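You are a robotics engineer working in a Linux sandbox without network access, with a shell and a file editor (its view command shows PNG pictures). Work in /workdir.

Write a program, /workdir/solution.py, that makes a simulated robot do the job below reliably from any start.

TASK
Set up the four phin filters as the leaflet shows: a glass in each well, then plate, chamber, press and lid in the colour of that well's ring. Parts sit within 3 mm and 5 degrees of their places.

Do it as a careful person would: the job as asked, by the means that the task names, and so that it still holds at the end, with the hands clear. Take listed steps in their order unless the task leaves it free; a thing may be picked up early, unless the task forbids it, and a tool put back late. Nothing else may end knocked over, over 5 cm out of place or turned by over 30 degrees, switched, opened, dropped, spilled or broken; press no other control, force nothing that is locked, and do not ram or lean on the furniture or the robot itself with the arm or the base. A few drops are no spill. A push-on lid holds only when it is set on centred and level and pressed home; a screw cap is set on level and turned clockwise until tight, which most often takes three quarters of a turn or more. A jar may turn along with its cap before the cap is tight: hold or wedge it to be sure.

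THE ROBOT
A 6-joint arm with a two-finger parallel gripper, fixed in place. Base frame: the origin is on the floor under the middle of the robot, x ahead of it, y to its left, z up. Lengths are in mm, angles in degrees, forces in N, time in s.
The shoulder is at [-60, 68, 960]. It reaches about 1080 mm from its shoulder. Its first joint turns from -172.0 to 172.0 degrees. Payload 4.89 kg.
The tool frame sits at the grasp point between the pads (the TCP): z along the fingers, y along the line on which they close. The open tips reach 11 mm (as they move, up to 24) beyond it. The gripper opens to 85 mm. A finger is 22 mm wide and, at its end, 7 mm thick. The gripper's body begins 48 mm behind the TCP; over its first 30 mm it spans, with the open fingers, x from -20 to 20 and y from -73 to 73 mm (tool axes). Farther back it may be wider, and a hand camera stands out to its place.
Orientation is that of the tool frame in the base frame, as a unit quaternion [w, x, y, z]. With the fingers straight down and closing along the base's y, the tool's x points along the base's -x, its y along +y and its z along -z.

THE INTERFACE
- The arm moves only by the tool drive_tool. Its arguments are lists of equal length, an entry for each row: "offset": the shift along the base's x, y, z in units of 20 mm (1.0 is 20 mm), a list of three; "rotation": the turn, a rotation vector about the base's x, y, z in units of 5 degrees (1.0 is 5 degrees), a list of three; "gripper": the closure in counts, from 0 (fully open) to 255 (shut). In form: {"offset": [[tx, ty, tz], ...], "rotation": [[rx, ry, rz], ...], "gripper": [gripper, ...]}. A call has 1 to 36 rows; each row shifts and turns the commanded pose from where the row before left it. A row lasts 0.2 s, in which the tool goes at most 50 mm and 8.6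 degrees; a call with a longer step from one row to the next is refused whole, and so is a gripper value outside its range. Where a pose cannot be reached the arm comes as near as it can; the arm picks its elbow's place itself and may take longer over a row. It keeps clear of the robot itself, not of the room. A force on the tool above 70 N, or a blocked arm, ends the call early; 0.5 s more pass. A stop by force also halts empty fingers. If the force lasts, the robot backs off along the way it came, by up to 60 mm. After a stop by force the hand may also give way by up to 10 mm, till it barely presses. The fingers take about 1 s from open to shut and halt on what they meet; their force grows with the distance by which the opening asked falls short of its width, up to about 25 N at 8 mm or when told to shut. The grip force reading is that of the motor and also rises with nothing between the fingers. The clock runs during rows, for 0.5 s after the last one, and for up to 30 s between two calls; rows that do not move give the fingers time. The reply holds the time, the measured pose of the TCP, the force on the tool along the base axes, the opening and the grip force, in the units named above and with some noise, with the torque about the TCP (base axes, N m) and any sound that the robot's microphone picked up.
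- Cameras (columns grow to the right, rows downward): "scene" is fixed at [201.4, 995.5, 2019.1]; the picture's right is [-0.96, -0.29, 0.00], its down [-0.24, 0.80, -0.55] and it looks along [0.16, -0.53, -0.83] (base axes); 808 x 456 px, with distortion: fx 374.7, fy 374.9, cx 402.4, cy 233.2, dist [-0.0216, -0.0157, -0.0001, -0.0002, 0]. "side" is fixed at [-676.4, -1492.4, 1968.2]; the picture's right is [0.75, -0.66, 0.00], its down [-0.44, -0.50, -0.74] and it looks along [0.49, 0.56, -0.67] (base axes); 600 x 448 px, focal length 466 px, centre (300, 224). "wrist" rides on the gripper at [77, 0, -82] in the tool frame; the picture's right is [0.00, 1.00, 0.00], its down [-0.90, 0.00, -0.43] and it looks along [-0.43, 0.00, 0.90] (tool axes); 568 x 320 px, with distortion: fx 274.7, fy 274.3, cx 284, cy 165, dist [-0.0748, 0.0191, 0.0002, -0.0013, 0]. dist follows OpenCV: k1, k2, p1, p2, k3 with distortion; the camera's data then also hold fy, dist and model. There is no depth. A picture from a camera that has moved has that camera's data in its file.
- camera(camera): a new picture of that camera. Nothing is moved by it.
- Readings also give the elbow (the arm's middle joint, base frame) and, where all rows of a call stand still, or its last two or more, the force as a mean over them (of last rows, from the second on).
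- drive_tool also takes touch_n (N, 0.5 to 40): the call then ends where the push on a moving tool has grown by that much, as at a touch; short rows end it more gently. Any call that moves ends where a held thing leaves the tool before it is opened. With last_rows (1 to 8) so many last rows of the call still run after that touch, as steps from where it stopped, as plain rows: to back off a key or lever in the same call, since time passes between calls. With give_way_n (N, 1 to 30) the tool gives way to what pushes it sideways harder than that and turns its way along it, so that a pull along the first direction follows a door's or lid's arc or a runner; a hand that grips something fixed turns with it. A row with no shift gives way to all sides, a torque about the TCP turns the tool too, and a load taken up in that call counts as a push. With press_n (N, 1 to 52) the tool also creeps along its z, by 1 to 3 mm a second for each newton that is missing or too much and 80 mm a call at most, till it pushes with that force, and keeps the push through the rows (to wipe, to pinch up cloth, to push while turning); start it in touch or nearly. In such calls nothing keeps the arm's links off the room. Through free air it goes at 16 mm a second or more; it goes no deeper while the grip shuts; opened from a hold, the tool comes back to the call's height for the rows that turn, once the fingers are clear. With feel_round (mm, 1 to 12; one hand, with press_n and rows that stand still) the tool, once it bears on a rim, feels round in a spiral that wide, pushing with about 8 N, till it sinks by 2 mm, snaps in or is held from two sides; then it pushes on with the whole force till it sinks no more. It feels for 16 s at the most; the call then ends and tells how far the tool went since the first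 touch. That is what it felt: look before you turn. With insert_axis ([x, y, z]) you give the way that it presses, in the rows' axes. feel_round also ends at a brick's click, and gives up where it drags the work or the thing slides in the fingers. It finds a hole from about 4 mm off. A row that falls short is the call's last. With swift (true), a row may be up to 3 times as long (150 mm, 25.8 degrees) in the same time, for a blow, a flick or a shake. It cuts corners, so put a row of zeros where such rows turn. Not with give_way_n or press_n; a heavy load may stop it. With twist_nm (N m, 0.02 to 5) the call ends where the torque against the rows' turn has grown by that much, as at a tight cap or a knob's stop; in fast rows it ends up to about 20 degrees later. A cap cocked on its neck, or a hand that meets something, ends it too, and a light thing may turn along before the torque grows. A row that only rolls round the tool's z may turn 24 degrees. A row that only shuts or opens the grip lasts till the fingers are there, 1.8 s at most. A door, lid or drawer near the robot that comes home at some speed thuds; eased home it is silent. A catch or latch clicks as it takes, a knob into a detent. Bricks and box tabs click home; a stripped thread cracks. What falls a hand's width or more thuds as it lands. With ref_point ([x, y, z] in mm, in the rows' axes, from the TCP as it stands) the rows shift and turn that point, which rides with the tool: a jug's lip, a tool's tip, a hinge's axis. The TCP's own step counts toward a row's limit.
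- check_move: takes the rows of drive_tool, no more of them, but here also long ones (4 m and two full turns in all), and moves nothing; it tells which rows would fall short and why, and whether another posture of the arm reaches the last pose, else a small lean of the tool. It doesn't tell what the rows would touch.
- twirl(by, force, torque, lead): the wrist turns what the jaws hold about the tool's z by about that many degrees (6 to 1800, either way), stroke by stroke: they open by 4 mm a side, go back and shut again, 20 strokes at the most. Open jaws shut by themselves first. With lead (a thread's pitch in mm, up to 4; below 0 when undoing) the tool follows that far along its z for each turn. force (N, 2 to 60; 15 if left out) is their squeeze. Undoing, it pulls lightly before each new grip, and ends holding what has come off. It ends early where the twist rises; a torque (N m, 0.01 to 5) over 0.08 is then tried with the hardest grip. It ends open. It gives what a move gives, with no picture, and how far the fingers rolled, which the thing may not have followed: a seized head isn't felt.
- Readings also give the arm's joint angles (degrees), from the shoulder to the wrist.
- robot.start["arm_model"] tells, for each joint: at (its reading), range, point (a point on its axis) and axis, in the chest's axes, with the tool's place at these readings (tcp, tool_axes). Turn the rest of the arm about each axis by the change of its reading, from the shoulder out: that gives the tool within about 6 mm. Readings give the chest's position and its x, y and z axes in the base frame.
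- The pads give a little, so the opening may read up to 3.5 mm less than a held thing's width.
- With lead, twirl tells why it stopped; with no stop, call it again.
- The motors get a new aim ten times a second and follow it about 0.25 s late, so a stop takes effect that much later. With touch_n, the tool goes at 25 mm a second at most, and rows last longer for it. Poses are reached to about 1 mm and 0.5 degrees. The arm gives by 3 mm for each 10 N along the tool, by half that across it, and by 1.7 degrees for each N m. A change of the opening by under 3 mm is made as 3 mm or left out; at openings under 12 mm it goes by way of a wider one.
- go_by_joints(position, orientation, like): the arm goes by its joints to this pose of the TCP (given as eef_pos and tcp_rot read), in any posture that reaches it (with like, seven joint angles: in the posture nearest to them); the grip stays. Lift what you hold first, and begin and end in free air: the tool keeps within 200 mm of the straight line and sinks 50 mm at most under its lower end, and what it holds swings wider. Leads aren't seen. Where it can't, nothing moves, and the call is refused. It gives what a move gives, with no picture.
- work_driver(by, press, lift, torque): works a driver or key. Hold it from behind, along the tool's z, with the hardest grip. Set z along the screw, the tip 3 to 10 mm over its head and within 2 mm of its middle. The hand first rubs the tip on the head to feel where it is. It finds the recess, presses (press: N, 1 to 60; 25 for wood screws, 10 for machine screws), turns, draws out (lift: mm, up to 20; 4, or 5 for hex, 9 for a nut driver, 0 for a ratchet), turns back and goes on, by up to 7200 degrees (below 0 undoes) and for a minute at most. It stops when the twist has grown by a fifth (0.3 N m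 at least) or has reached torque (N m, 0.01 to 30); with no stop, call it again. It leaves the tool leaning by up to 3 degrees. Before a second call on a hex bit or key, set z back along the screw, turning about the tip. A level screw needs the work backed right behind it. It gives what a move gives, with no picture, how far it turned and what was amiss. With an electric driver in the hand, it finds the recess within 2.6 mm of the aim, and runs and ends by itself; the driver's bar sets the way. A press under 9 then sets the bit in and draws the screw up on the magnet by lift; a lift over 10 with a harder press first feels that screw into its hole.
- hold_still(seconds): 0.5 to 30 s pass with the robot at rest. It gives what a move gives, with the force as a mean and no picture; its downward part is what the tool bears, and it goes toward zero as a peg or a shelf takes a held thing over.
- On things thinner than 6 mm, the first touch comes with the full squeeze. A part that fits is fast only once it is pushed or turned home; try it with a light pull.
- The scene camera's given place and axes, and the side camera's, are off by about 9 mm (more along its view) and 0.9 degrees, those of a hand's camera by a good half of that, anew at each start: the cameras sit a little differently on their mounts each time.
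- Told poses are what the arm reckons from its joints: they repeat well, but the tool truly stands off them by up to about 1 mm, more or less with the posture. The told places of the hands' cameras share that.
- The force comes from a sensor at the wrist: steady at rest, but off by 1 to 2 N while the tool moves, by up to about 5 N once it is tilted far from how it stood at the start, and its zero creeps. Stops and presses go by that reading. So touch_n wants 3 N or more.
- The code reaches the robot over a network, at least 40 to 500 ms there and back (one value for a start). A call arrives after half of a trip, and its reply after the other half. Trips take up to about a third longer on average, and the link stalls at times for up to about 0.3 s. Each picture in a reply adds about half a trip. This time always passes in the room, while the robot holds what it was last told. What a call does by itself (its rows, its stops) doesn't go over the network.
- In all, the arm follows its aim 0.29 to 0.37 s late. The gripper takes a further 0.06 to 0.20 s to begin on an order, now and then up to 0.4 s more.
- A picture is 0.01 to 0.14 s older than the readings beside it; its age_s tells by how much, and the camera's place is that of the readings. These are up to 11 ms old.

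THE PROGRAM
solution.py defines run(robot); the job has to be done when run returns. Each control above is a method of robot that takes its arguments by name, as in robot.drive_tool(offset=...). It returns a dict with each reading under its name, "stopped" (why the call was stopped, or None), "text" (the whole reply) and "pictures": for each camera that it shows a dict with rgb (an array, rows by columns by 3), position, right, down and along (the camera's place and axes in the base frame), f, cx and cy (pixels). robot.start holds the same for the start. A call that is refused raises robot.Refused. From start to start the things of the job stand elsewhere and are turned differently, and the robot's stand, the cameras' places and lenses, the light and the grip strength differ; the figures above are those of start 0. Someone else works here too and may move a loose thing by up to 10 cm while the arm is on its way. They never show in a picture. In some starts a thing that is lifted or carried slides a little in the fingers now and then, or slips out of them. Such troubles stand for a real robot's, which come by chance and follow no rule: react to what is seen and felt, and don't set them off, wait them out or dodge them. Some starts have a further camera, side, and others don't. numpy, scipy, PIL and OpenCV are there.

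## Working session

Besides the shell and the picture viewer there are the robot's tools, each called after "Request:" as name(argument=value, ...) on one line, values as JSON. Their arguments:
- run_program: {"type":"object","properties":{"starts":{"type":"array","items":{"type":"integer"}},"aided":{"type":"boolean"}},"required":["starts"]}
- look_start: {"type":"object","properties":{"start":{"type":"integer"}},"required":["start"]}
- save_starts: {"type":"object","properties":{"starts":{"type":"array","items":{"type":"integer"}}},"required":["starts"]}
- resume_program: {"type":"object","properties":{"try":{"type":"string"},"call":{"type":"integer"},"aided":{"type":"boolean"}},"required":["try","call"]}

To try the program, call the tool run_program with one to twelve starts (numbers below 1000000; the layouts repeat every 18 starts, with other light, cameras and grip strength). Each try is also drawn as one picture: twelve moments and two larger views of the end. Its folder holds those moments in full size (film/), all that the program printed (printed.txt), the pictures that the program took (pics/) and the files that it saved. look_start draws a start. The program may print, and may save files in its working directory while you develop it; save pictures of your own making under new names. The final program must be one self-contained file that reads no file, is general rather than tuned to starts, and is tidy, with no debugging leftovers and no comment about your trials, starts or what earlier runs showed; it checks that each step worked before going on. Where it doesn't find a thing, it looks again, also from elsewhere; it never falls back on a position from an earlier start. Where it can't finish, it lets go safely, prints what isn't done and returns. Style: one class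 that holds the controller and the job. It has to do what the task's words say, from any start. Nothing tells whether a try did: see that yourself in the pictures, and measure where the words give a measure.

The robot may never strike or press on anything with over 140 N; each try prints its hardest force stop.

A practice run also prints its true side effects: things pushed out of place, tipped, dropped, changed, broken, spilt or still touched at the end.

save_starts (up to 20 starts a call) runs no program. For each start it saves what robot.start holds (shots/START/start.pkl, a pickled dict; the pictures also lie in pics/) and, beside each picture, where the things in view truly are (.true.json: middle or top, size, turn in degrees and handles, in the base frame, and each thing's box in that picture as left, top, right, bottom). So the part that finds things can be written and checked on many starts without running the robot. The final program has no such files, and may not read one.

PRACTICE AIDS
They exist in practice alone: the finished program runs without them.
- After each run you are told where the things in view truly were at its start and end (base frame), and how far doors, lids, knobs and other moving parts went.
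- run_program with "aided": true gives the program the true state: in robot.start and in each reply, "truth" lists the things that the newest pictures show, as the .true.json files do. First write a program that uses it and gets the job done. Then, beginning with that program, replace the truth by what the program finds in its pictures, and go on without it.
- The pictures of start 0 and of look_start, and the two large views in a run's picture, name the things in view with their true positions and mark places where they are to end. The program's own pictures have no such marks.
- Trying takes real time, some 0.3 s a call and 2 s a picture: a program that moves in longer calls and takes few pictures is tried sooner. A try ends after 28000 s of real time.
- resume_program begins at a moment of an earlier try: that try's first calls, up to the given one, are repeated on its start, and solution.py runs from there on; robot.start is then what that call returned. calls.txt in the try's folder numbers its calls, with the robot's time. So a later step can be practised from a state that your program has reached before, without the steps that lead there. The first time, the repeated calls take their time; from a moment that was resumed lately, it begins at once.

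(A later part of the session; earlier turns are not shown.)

View /workdir/v/z.png

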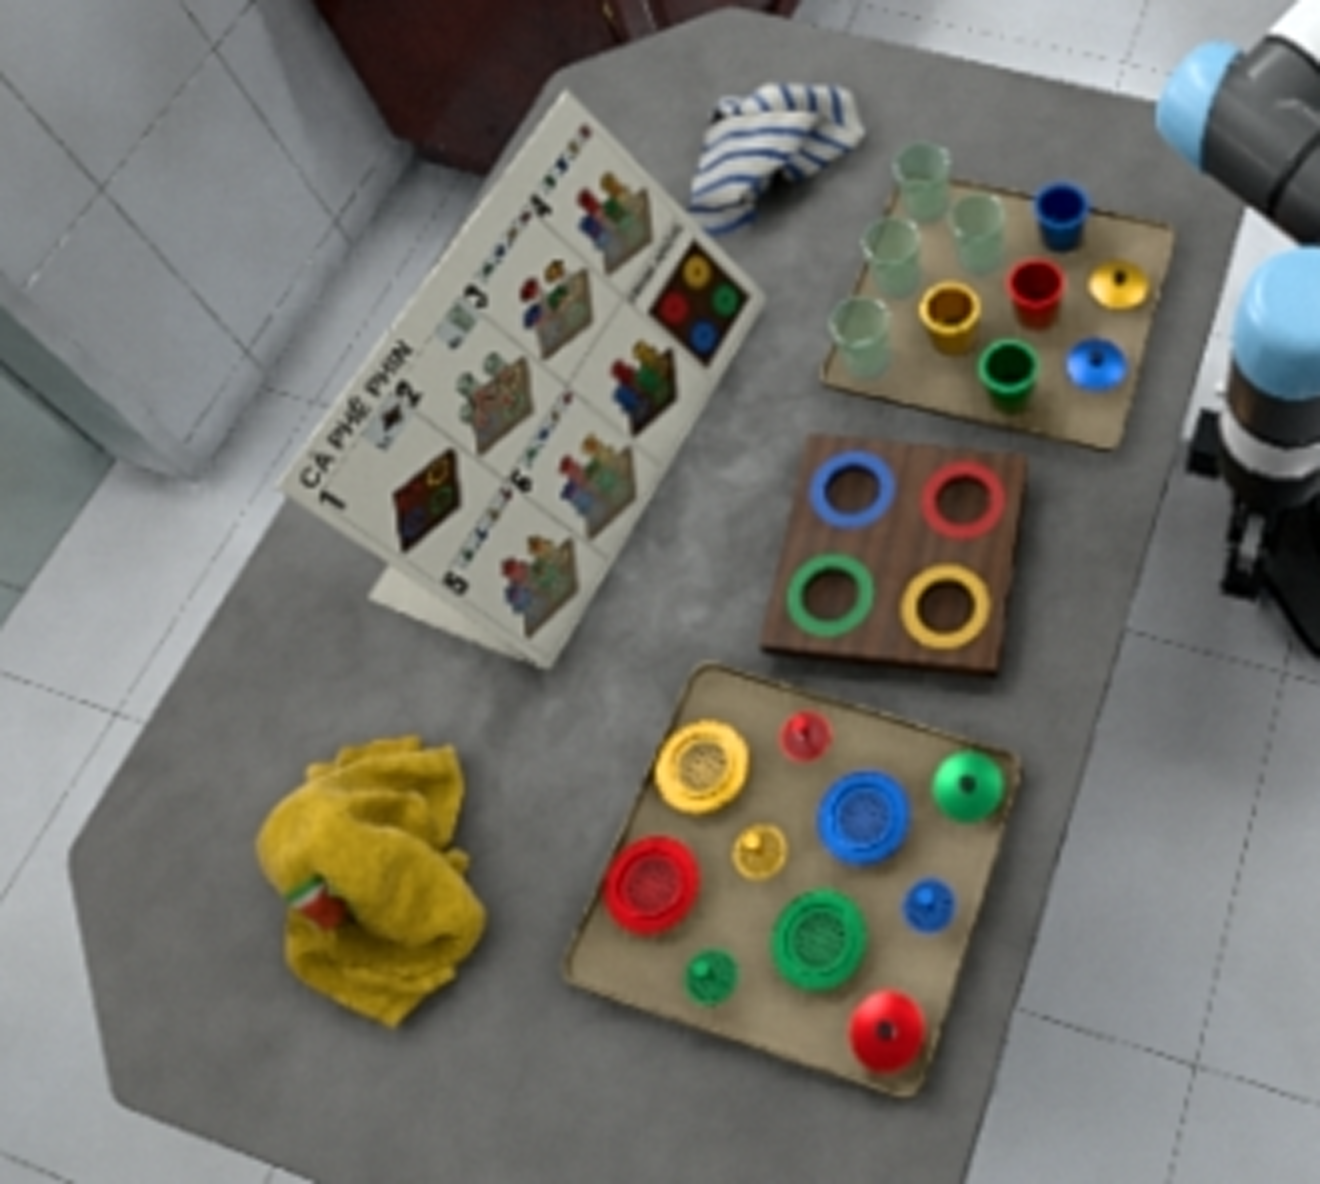

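View /workdir/v/scenes0.png

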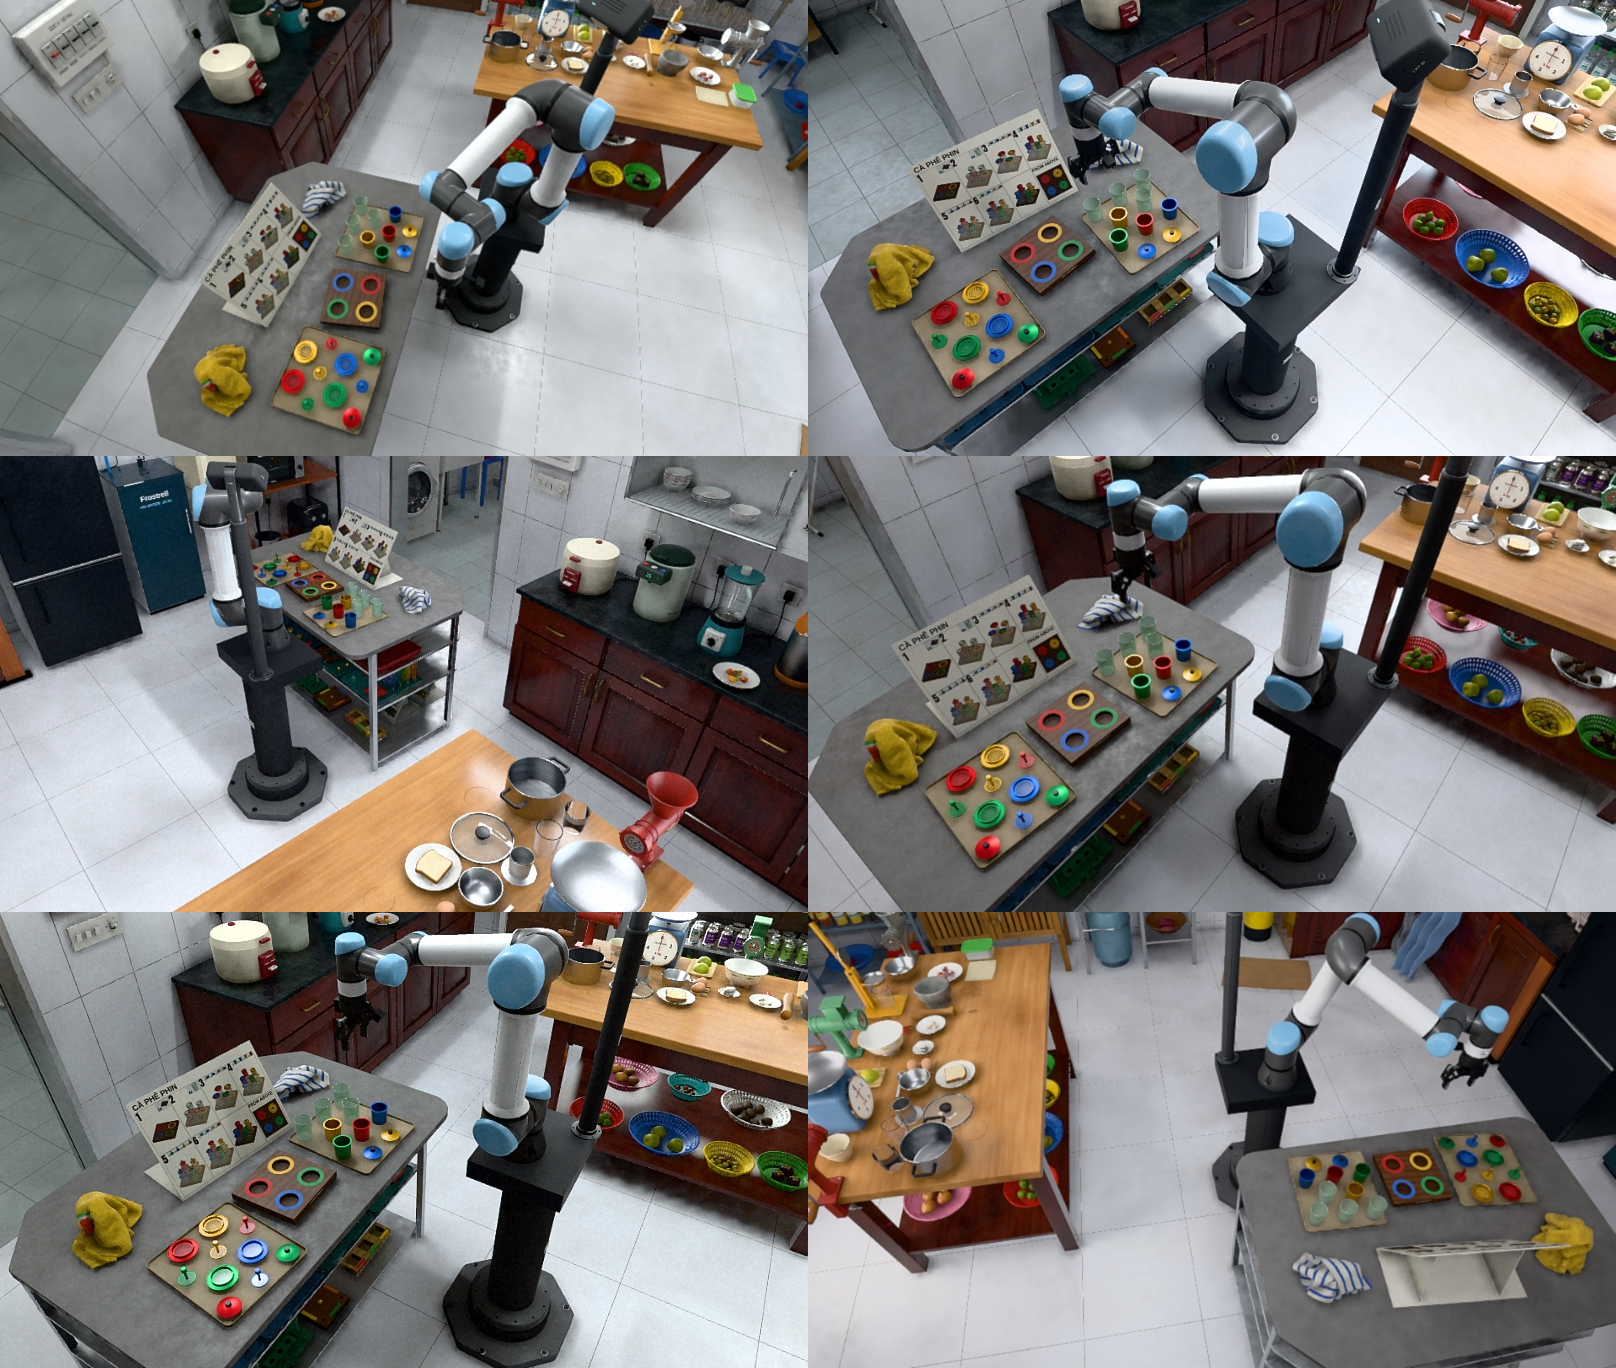

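View /workdir/v/scenes1.png

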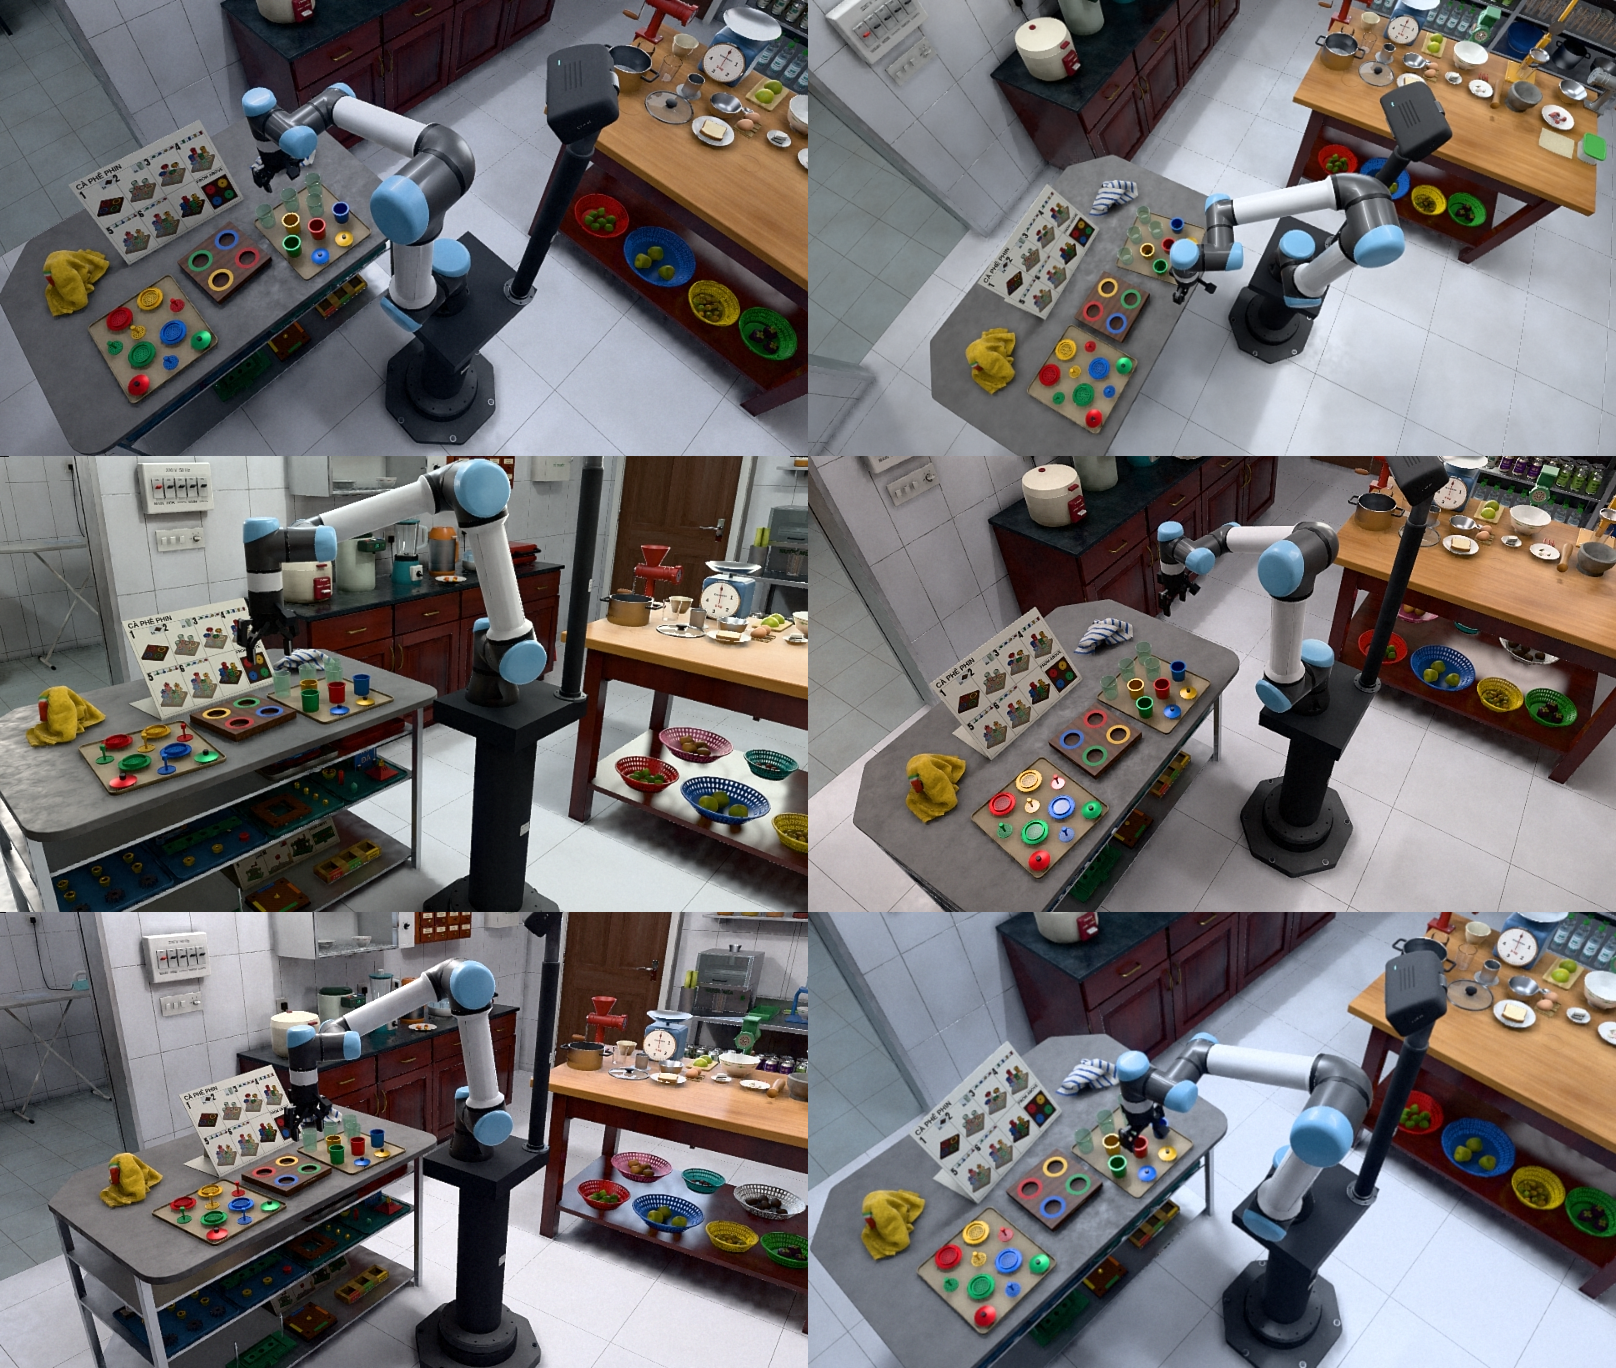

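View /workdir/v/scenes2.png

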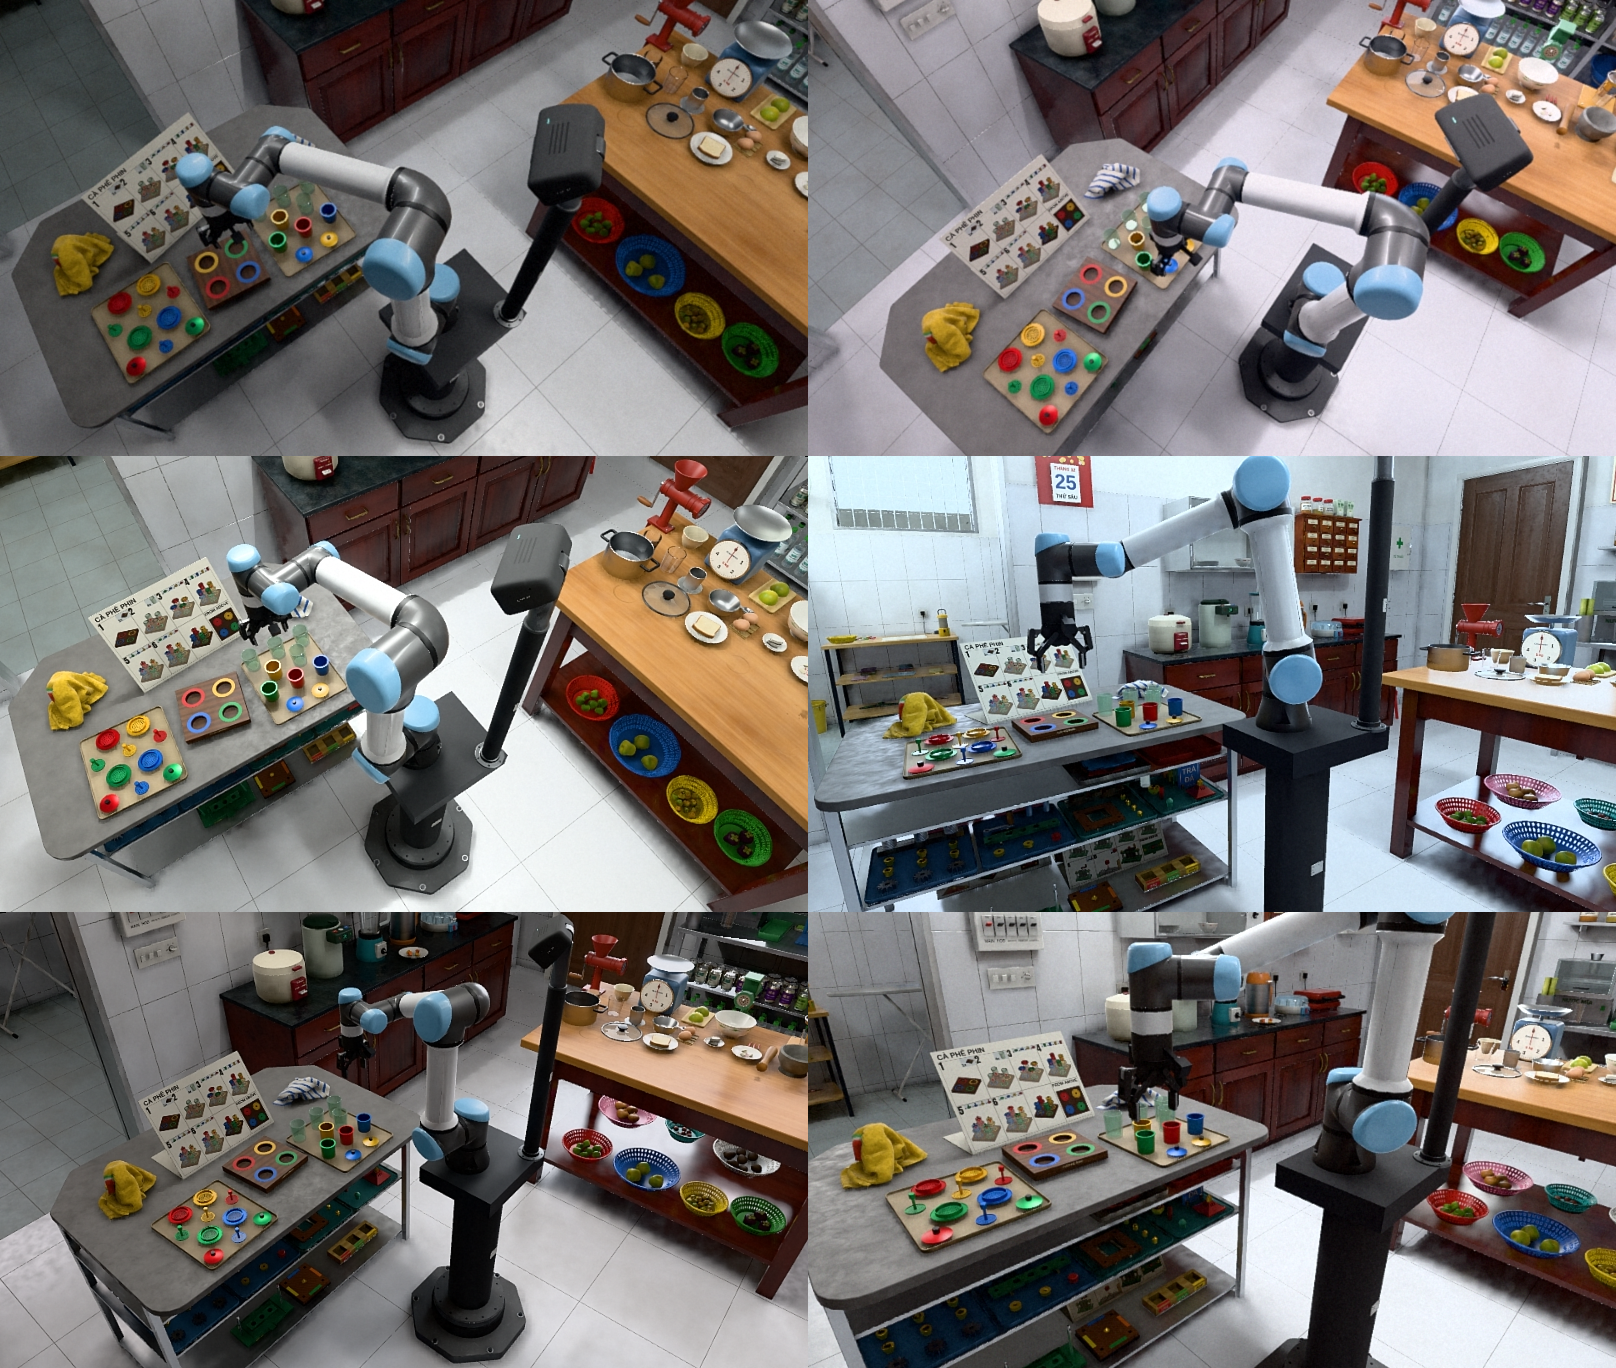

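```bash
cd /workdir; cat > lib0.py <<'E'
import numpy as np, pickle
from scipy.spatial.transform import Rotation as Rot
DOWN=Rot.from_quat([0,1,0,0])
def rot_of(r):
    w,x,y,z=r['tcp_rot']; return Rot.from_quat([x,y,z,w])
def orient(yaw=0,pitch=0):
    return Rot.from_euler('z',yaw,degrees=True)*Rot.from_euler('y',pitch,degrees=True)*DOWN
class Arm:
    def __init__(s,robot):
        s.r=robot; s.last=robot.start; s.p=np.array(s.last['eef_pos'],float); s.R=rot_of(s.last); s.g=0; s.log=[]
    def move(s,p,R=None,g=None,step=45,still=1,**kw):
        if g is not None: s.g=g
        R=s.R if R is None else R
        p=np.array(p,float); d=p-s.p; rv=(R*s.R.inv()).as_rotvec(degrees=True)
        n=int(max(1,np.ceil(np.linalg.norm(d)/step),np.ceil(np.linalg.norm(rv)/8)))
        off=[list(d/n/20)]*n+[[0,0,0]]*still; ro=[list(rv/n/5)]*n+[[0,0,0]]*still
        for i in range(0,len(off),36):
            s.last=s.r.drive_tool(offset=off[i:i+36],rotation=ro[i:i+36],gripper=[int(s.g)]*len(off[i:i+36]),**kw)
        s.p=p; s.R=R
        L=s.last
        print('move',np.round(p,1),'->',L['eef_pos'],'ang',round(np.degrees((rot_of(L)*R.inv()).magnitude()),2),'F',L['force'],'w',L['gripper_width'],L['finger_force'],'t',L['time_s'],L['stopped'],list(L.get('pictures',{})))
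        if L['stopped']: s.p=np.array(L['eef_pos'],float); print(L['text'])
        return L
    def snap(s,name='',cam='wrist'):
        r=s.r.camera(camera=cam); s.log.append((name,r,s.last)); return r
    def look(s,target,dist,yaw,elev,name=''):
        # camera looks at target from dist, with view elev degrees below the horizontal
        pitch=(elev-64.5)
        R=orient(yaw,pitch); ax=R.apply([-0.43,0,0.9028]); c=np.array(target)-ax*dist
        s.move(c-R.apply([77,0,-82]),R); return s.snap(name)
    def save(s): pickle.dump(s.log,open('log.pkl','wb'))
E
cat lib0.py > solution.py; cat >> solution.py <<'E'
def run(robot):
    a=Arm(robot)
    a.move([450,500,1036])
    print(a.last['text'])
    r=a.look([530,514,750],400,0,90); print({k:v for k,v in r.items() if k!='pictures'})
    a.look([530,224,750],330,0,90)
    a.look([510,795,750],330,0,90)
    a.look([530,514,750],250,0,90)
    a.look([530,514,750],250,0,64.5)
    a.look([820,560,860],300,0,40)
    a.look([820,420,860],250,0,35)
    a.look([820,620,860],250,0,35)
    a.move([450,500,1036],orient())
    a.look([474,224,760],220,0,64.5)
    a.look([463,745,745],190,0,64.5)
    a.look([463,745,745],220,0,40)
    a.move([450,500,1036],orient())
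    a.look([474,224,760],250,0,40)
    a.move([450,500,1036],orient())
    a.save()
E
```

```text
(no output)
```

Request:
run_program(starts=[0], aided=true)

```text
start 0: the program ran to its end; ended at 40 s after 28 calls; force stops 0; side effects: none; picture: runs/002_start0/film.png
truly, at the start (base frame, mm): phin carrier middle [516.0, 514.0, 743.0], turned 100.0 degrees; phin glass middle [618.0, 327.0, 772.0], turned -88.0 degrees; red phin plate middle [610.0, 844.0, 743.0], turned -90.0 degrees; red phin chamber middle [474.0, 224.0, 761.0], turned -88.0 degrees; red phin press middle [536.0, 695.0, 755.0], turned -90.0 degrees; red phin lid middle [389.0, 893.0, 746.0], turned -90.0 degrees; phin glass middle [622.0, 229.0, 772.0], turned -88.0 degrees; gold phin plate middle [609.0, 744.0, 743.0], turned -90.0 degrees; gold phin chamber middle [546.0, 275.0, 761.0], turned -88.0 degrees; gold phin press middle [537.0, 795.0, 755.0], turned -90.0 degrees; gold phin lid middle [402.0, 172.0, 746.0], turned -88.0 degrees; phin glass middle [625.0, 131.0, 772.0], turned -88.0 degrees; blue phin plate middle [463.0, 745.0, 743.0], turned -90.0 degrees; blue phin chamber middle [477.0, 126.0, 761.0], turned -88.0 degrees; blue phin press middle [389.0, 795.0, 755.0], turned -90.0 degrees; blue phin lid middle [398.0, 270.0, 746.0], turned -88.0 degrees
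truly, at the end (base frame, mm): phin carrier middle [516.0, 514.0, 743.0], turned 100.0 degrees; phin glass middle [618.0, 327.0, 772.0], turned -88.0 degrees; red phin plate middle [610.0, 844.0, 743.0], turned -90.0 degrees; red phin chamber middle [474.0, 224.0, 761.0], turned -88.0 degrees; red phin press middle [536.0, 695.0, 755.0], turned -90.0 degrees; red phin lid middle [389.0, 893.0, 746.0], turned -90.0 degrees; phin glass middle [622.0, 229.0, 772.0], turned -88.0 degrees; gold phin plate middle [609.0, 744.0, 743.0], turned -90.0 degrees; gold phin chamber middle [546.0, 275.0, 761.0], turned -88.0 degrees; gold phin press middle [537.0, 795.0, 755.0], turned -90.0 degrees; gold phin lid middle [402.0, 172.0, 746.0], turned -88.0 degrees; phin glass middle [625.0, 131.0, 772.0], turned -88.0 degrees; blue phin plate middle [463.0, 745.0, 743.0], turned -90.0 degrees; blue phin chamber middle [477.0, 126.0, 761.0], turned -88.0 degrees; blue phin press middle [389.0, 795.0, 755.0], turned -90.0 degrees; blue phin lid middle [398.0, 270.0, 746.0], turned -88.0 degrees
lt': 0, 'foot_top_z': [734.0, 788.0]}, {'name': 'gold phin press', 'centre': [537.0, 795.0, 755.0], 'size': [42.0, 42.0, 42.0], 'yaw': -90.0, 'tilt': 0, 'foot_top_z': [734.0, 776.0]}, {'name': 'gold phin lid', 'centre': [402.0, 172.0, 746.0], 'size': [58.0, 58.0, 24.0], 'yaw': -88.0, 'tilt': 0, 'foot_top_z': [734.0, 758.0]}, {'name': 'phin glass', 'centre': [625.0, 131.0, 772.0], 'size': [57.0, 56.0, 75.0], 'yaw': -88.0, 'tilt': 0, 'foot_top_z': [734.0, 809.0]}, {'name': 'blue phin plate', 'centre': [463.0, 745.0, 743.0], 'size': [76.0, 76.0, 18.0], 'yaw': -90.0, 'tilt': 0, 'foot_top_z': [734.0, 752.0]}, {'name': 'blue phin chamber', 'centre': [477.0, 126.0, 761.0], 'size': [52.0, 51.0, 54.0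], 'yaw': -88.0, 'tilt': 0, 'foot_top_z': [734.0, 788.0]}, {'name': 'blue phin press', 'centre': [389.0, 795.0, 755.0], 'size': [42.0, 42.0, 42.0], 'yaw': -90.0, 'tilt': 0, 'foot_top_z': [734.0, 776.0]}, {'name': 'blue phin lid', 'centre': [398.0, 270.0, 746.0], 'size': [58.0, 58.0, 24.0], 'yaw': -88.0, 'tilt': 0, 'foot_top_z': [734.0, 758.0]}]}
move [564.4 224.  972.8] -> [564.3, 224.1, 972.8] ang 0.17 F [-0.6, 0.2, 0.3] w 85.2 0.0 t 6.5 None []
move [544.4 795.  972.8] -> [549.2, 646.3, 972.6] ang 0.41 F [0.0, 0.1, 0.0] w 85.2 0.1 t 9.7 None []
move [564.3 514.  892.8] -> [570.0, 364.7, 892.9] ang 0.38 F [0.2, 0.7, 0.0] w 85.2 0.1 t 12.4 None []
move [499.5 514.  893.7] -> [504.6, 364.5, 894.4] ang 0.4 F [0.0, 0.6, 0.2] w 85.2 0.0 t 14.3 None []
move [ 694.4  560.  1010.3] -> [699.6, 411.3, 1009.7] ang 0.16 F [0.2, 0.1, -0.1] w 85.2 0.0 t 16.7 None []
move [722.7 420.  970.1] -> [728.0, 271.4, 970.0] ang 0.24 F [0.4, 0.4, 0.0] w 85.2 0.0 t 18.6 None []
move [722.7 620.  970.1] -> [727.9, 471.7, 969.6] ang 0.17 F [0.4, 0.3, 0.1] w 85.2 0.0 t 20.8 None []
move [ 450.  500. 1036.] -> [455.3, 351.9, 1035.8] ang 0.36 F [0.0, -0.2, -0.5] w 85.2 0.0 t 23.3 None []
move [456.4 224.  876.6] -> [461.2, 75.3, 876.4] ang 0.28 F [0.1, 0.3, 0.3] w 85.2 0.0 t 25.9 None []
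move [458.3 745.  834.5] -> [464.1, 596.9, 834.0] ang 0.26 F [0.3, 0.0, 0.2] w 85.2 0.1 t 29.6 None []
move [398.6 745.  843.8] -> [404.2, 596.1, 844.1] ang 0.53 F [0.4, 0.2, -0.2] w 85.2 0.1 t 31.5 None []
move [ 450.  500. 1036.] -> [455.2, 351.4, 1035.7] ang 0.53 F [0.0, 0.5, 0.3] w 85.2 0.1 t 34.3 None []
move [386.7 224.  878.1] -> [392.6, 77.9, 879.2] ang 0.12 F [0.6, 0.5, 0.3] w 85.2 0.0 t 36.8 None []
move [ 450.  500. 1036.] -> [455.9, 354.2, 1037.0] ang 0.23 F [-0.1, -0.3, -0.2] w 85.2 0.1 t 39.6 None []
```

```bash
cd /workdir/runs/002_start0; ls . pics film; cat calls.txt | cut -c1-300; cut -c1-300 printed.txt | head -30; python3 -c "
import pickle
L=pickle.load(open('log.pkl','rb'))
print(L[2][2]['text']); print(L[2][1]['text']); print(L[2][2].keys())
"
```

```text
.:
calls.txt
film
film.png
log.pkl
pics
printed.txt
solution.py

film:
00_0s.png
01_7s.png
02_7s.png
03_12s.png
04_19s.png
05_19s.png
06_26s.png
07_26s.png
08_32s.png
09_37s.png
10_37s.png
11_40s.png

pics:
000_scene.json
000_scene.png
000_side.json
000_side.png
000_wrist.json
000_wrist.png
003_wrist.json
003_wrist.png
006_wrist.json
006_wrist.png
008_wrist.json
008_wrist.png
011_wrist.json
011_wrist.png
013_wrist.json
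013_wrist.png
015_wrist.json
015_wrist.png
018_wrist.json
018_wrist.png
020_wrist.json
020_wrist.png
024_wrist.json
024_wrist.png
026_wrist.json
026_wrist.png
029_wrist.json
029_wrist.png
033_wrist.json
033_wrist.png
1 2.2 s drive_tool
2 4.0 s drive_tool
3 4.1 s camera
4 6.5 s drive_tool
5 6.6 s camera
6 9.7 s drive_tool
7 9.8 s camera
8 12.4 s drive_tool
9 12.5 s camera
10 14.3 s drive_tool
11 14.4 s camera
12 16.7 s drive_tool
13 16.8 s camera
14 18.6 s drive_tool
15 18.7 s camera
16 20.8 s drive_tool
17 20.9 s camera
18 23.3 s drive_tool
19 25.9 s drive_tool
20 26.0 s camera
21 29.6 s drive_tool
22 29.7 s camera
23 31.5 s drive_tool
24 31.6 s camera
25 34.3 s drive_tool
26 36.8 s drive_tool
27 37.0 s camera
28 39.6 s drive_tool
move [ 450.  500. 1036.] -> [450.4, 499.4, 1035.9] ang 0.11 F [-0.3, 0.2, 0.4] w 85.2 0.1 t 2.2 None []
time_s: 2.2
eef_pos: [450.4, 499.4, 1035.9]
tcp_rot: [-0.001, 0.0, 1.0, 0.0]
force: [-0.3, 0.2, 0.4]
moment: [-0.02, -0.05, 0.03]
gripper_width: 85.2
finger_force: 0.1
joint angles: [39.8, 18.8, 0.0, 83.6, 102.3, 90.0, 39.8]
elbow: [161.0, 93.0, 1361.9]
joints allow a turn about the tool's z of: [130.0, -210.0]
chest position: [0.1, 0.2, 960.1]
chest axes: [[1.0, -0.0001, 0.0], [0.0001, 1.0, 0.0], [0.0, 0.0, 1.0]]
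move [ 564.4  514.  1042.8] -> [565.1, 513.8, 1042.7] ang 0.17 F [-0.2, 0.4, 0.2] w 85.2 0.1 t 4.0 None []
{'stopped': None, 'text': 'taken', 'taken': '', 'truth': [{'name': 'phin carrier', 'centre': [516.0, 514.0, 743.0], 'size': [210.0, 210.0, 26.0], 'yaw': 100.0, 'tilt': 0, 'foot_top_z': [730.0, 756.0]}, {'name': 'phin glass', 'centre': [618.0, 327.0, 772.0], 'size': [57.0, 56.0, 75.0], 'yaw': -88.0, 
move [564.4 224.  972.8] -> [564.3, 224.1, 972.8] ang 0.17 F [-0.6, 0.2, 0.3] w 85.2 0.0 t 6.5 None []
move [544.4 795.  972.8] -> [549.2, 646.3, 972.6] ang 0.41 F [0.0, 0.1, 0.0] w 85.2 0.1 t 9.7 None []
move [564.3 514.  892.8] -> [570.0, 364.7, 892.9] ang 0.38 F [0.2, 0.7, 0.0] w 85.2 0.1 t 12.4 None []
move [499.5 514.  893.7] -> [504.6, 364.5, 894.4] ang 0.4 F [0.0, 0.6, 0.2] w 85.2 0.0 t 14.3 None []
move [ 694.4  560.  1010.3] -> [699.6, 411.3, 1009.7] ang 0.16 F [0.2, 0.1, -0.1] w 85.2 0.0 t 16.7 None []
move [722.7 420.  970.1] -> [728.0, 271.4, 970.0] ang 0.24 F [0.4, 0.4, 0.0] w 85.2 0.0 t 18.6 None []
move [722.7 620.  970.1] -> [727.9, 471.7, 969.6] ang 0.17 F [0.4, 0.3, 0.1] w 85.2 0.0 t 20.8 None []
move [ 450.  500. 1036.] -> [455.3, 351.9, 1035.8] ang 0.36 F [0.0, -0.2, -0.5] w 85.2 0.0 t 23.3 None []
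move [456.4 224.  876.6] -> [461.2, 75.3, 876.4] ang 0.28 F [0.1, 0.3, 0.3] w 85.2 0.0 t 25.9 None []
move [458.3 745.  834.5] -> [464.1, 596.9, 834.0] ang 0.26 F [0.3, 0.0, 0.2] w 85.2 0.1 t 29.6 None []
move [398.6 745.  843.8] -> [404.2, 596.1, 844.1] ang 0.53 F [0.4, 0.2, -0.2] w 85.2 0.1 t 31.5 None []
move [ 450.  500. 1036.] -> [455.2, 351.4, 1035.7] ang 0.53 F [0.0, 0.5, 0.3] w 85.2 0.1 t 34.3 None []
move [386.7 224.  878.1] -> [392.6, 77.9, 879.2] ang 0.12 F [0.6, 0.5, 0.3] w 85.2 0.0 t 36.8 None []
move [ 450.  500. 1036.] -> [455.9, 354.2, 1037.0] ang 0.23 F [-0.1, -0.3, -0.2] w 85.2 0.1 t 39.6 None []
time_s: 9.7
eef_pos: [549.2, 646.3, 972.6]
tcp_rot: [-0.218, 0.002, 0.976, 0.001]
force: [0.0, 0.1, 0.0]
moment: [-0.02, -0.04, 0.04]
gripper_width: 85.2
finger_force: 0.1
joint angles: [38.7, 69.1, 0.0, 4.0, 53.0, 74.4, 36.1]
elbow: [366.2, 252.9, 1111.9]
out of reach, approached as far as the arm can: row 10 (row 10: joint 3 at its end (1 is at the shoulder); short by 17.0 mm and 0.0 degrees)
joints allow a turn about the tool's z of: [130.0, -210.0]
chest position: [0.1, 0.2, 960.1]
chest axes: [[1.0, 0.0001, 0.0], [-0.0001, 1.0, 0.0], [0.0, 0.0, 1.0]]
taken
dict_keys(['stopped', 'text', 'time_s', 'eef_pos', 'tcp_rot', 'force', 'moment', 'gripper_width', 'finger_force', 'joint angles', 'elbow', 'out of reach, approached as far as the arm can', "joints allow a turn about the tool's z of", 'chest position', 'chest axes', 'truth', 'pictures'])
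```

```bash
cd /workdir; cat > mont.py <<'E'
import sys,pickle,cv2,numpy as np
def mont(ims,cols,scale=1,out='v/m.png'):
    ims=[cv2.resize(i,None,fx=scale,fy=scale,interpolation=cv2.INTER_CUBIC if scale>1 else cv2.INTER_AREA) for i in ims]
    while len(ims)%cols: ims.append(np.zeros_like(ims[0]))
    cv2.imwrite(out,np.vstack([np.hstack(ims[i:i+cols]) for i in range(0,len(ims),cols)]))
if __name__=='__main__':
    L=pickle.load(open(sys.argv[1]+'/log.pkl','rb'))
    idx=eval(sys.argv[2]) if len(sys.argv)>2 else range(len(L))
    mont([L[i][1]['pictures']['wrist']['rgb'][:,:,::-1].copy() for i in idx],int(sys.argv[3]) if len(sys.argv)>3 else 3,float(sys.argv[4]) if len(sys.argv)>4 else 1)
E
python3 mont.py runs/002_start0
```

```text
(no output)
```

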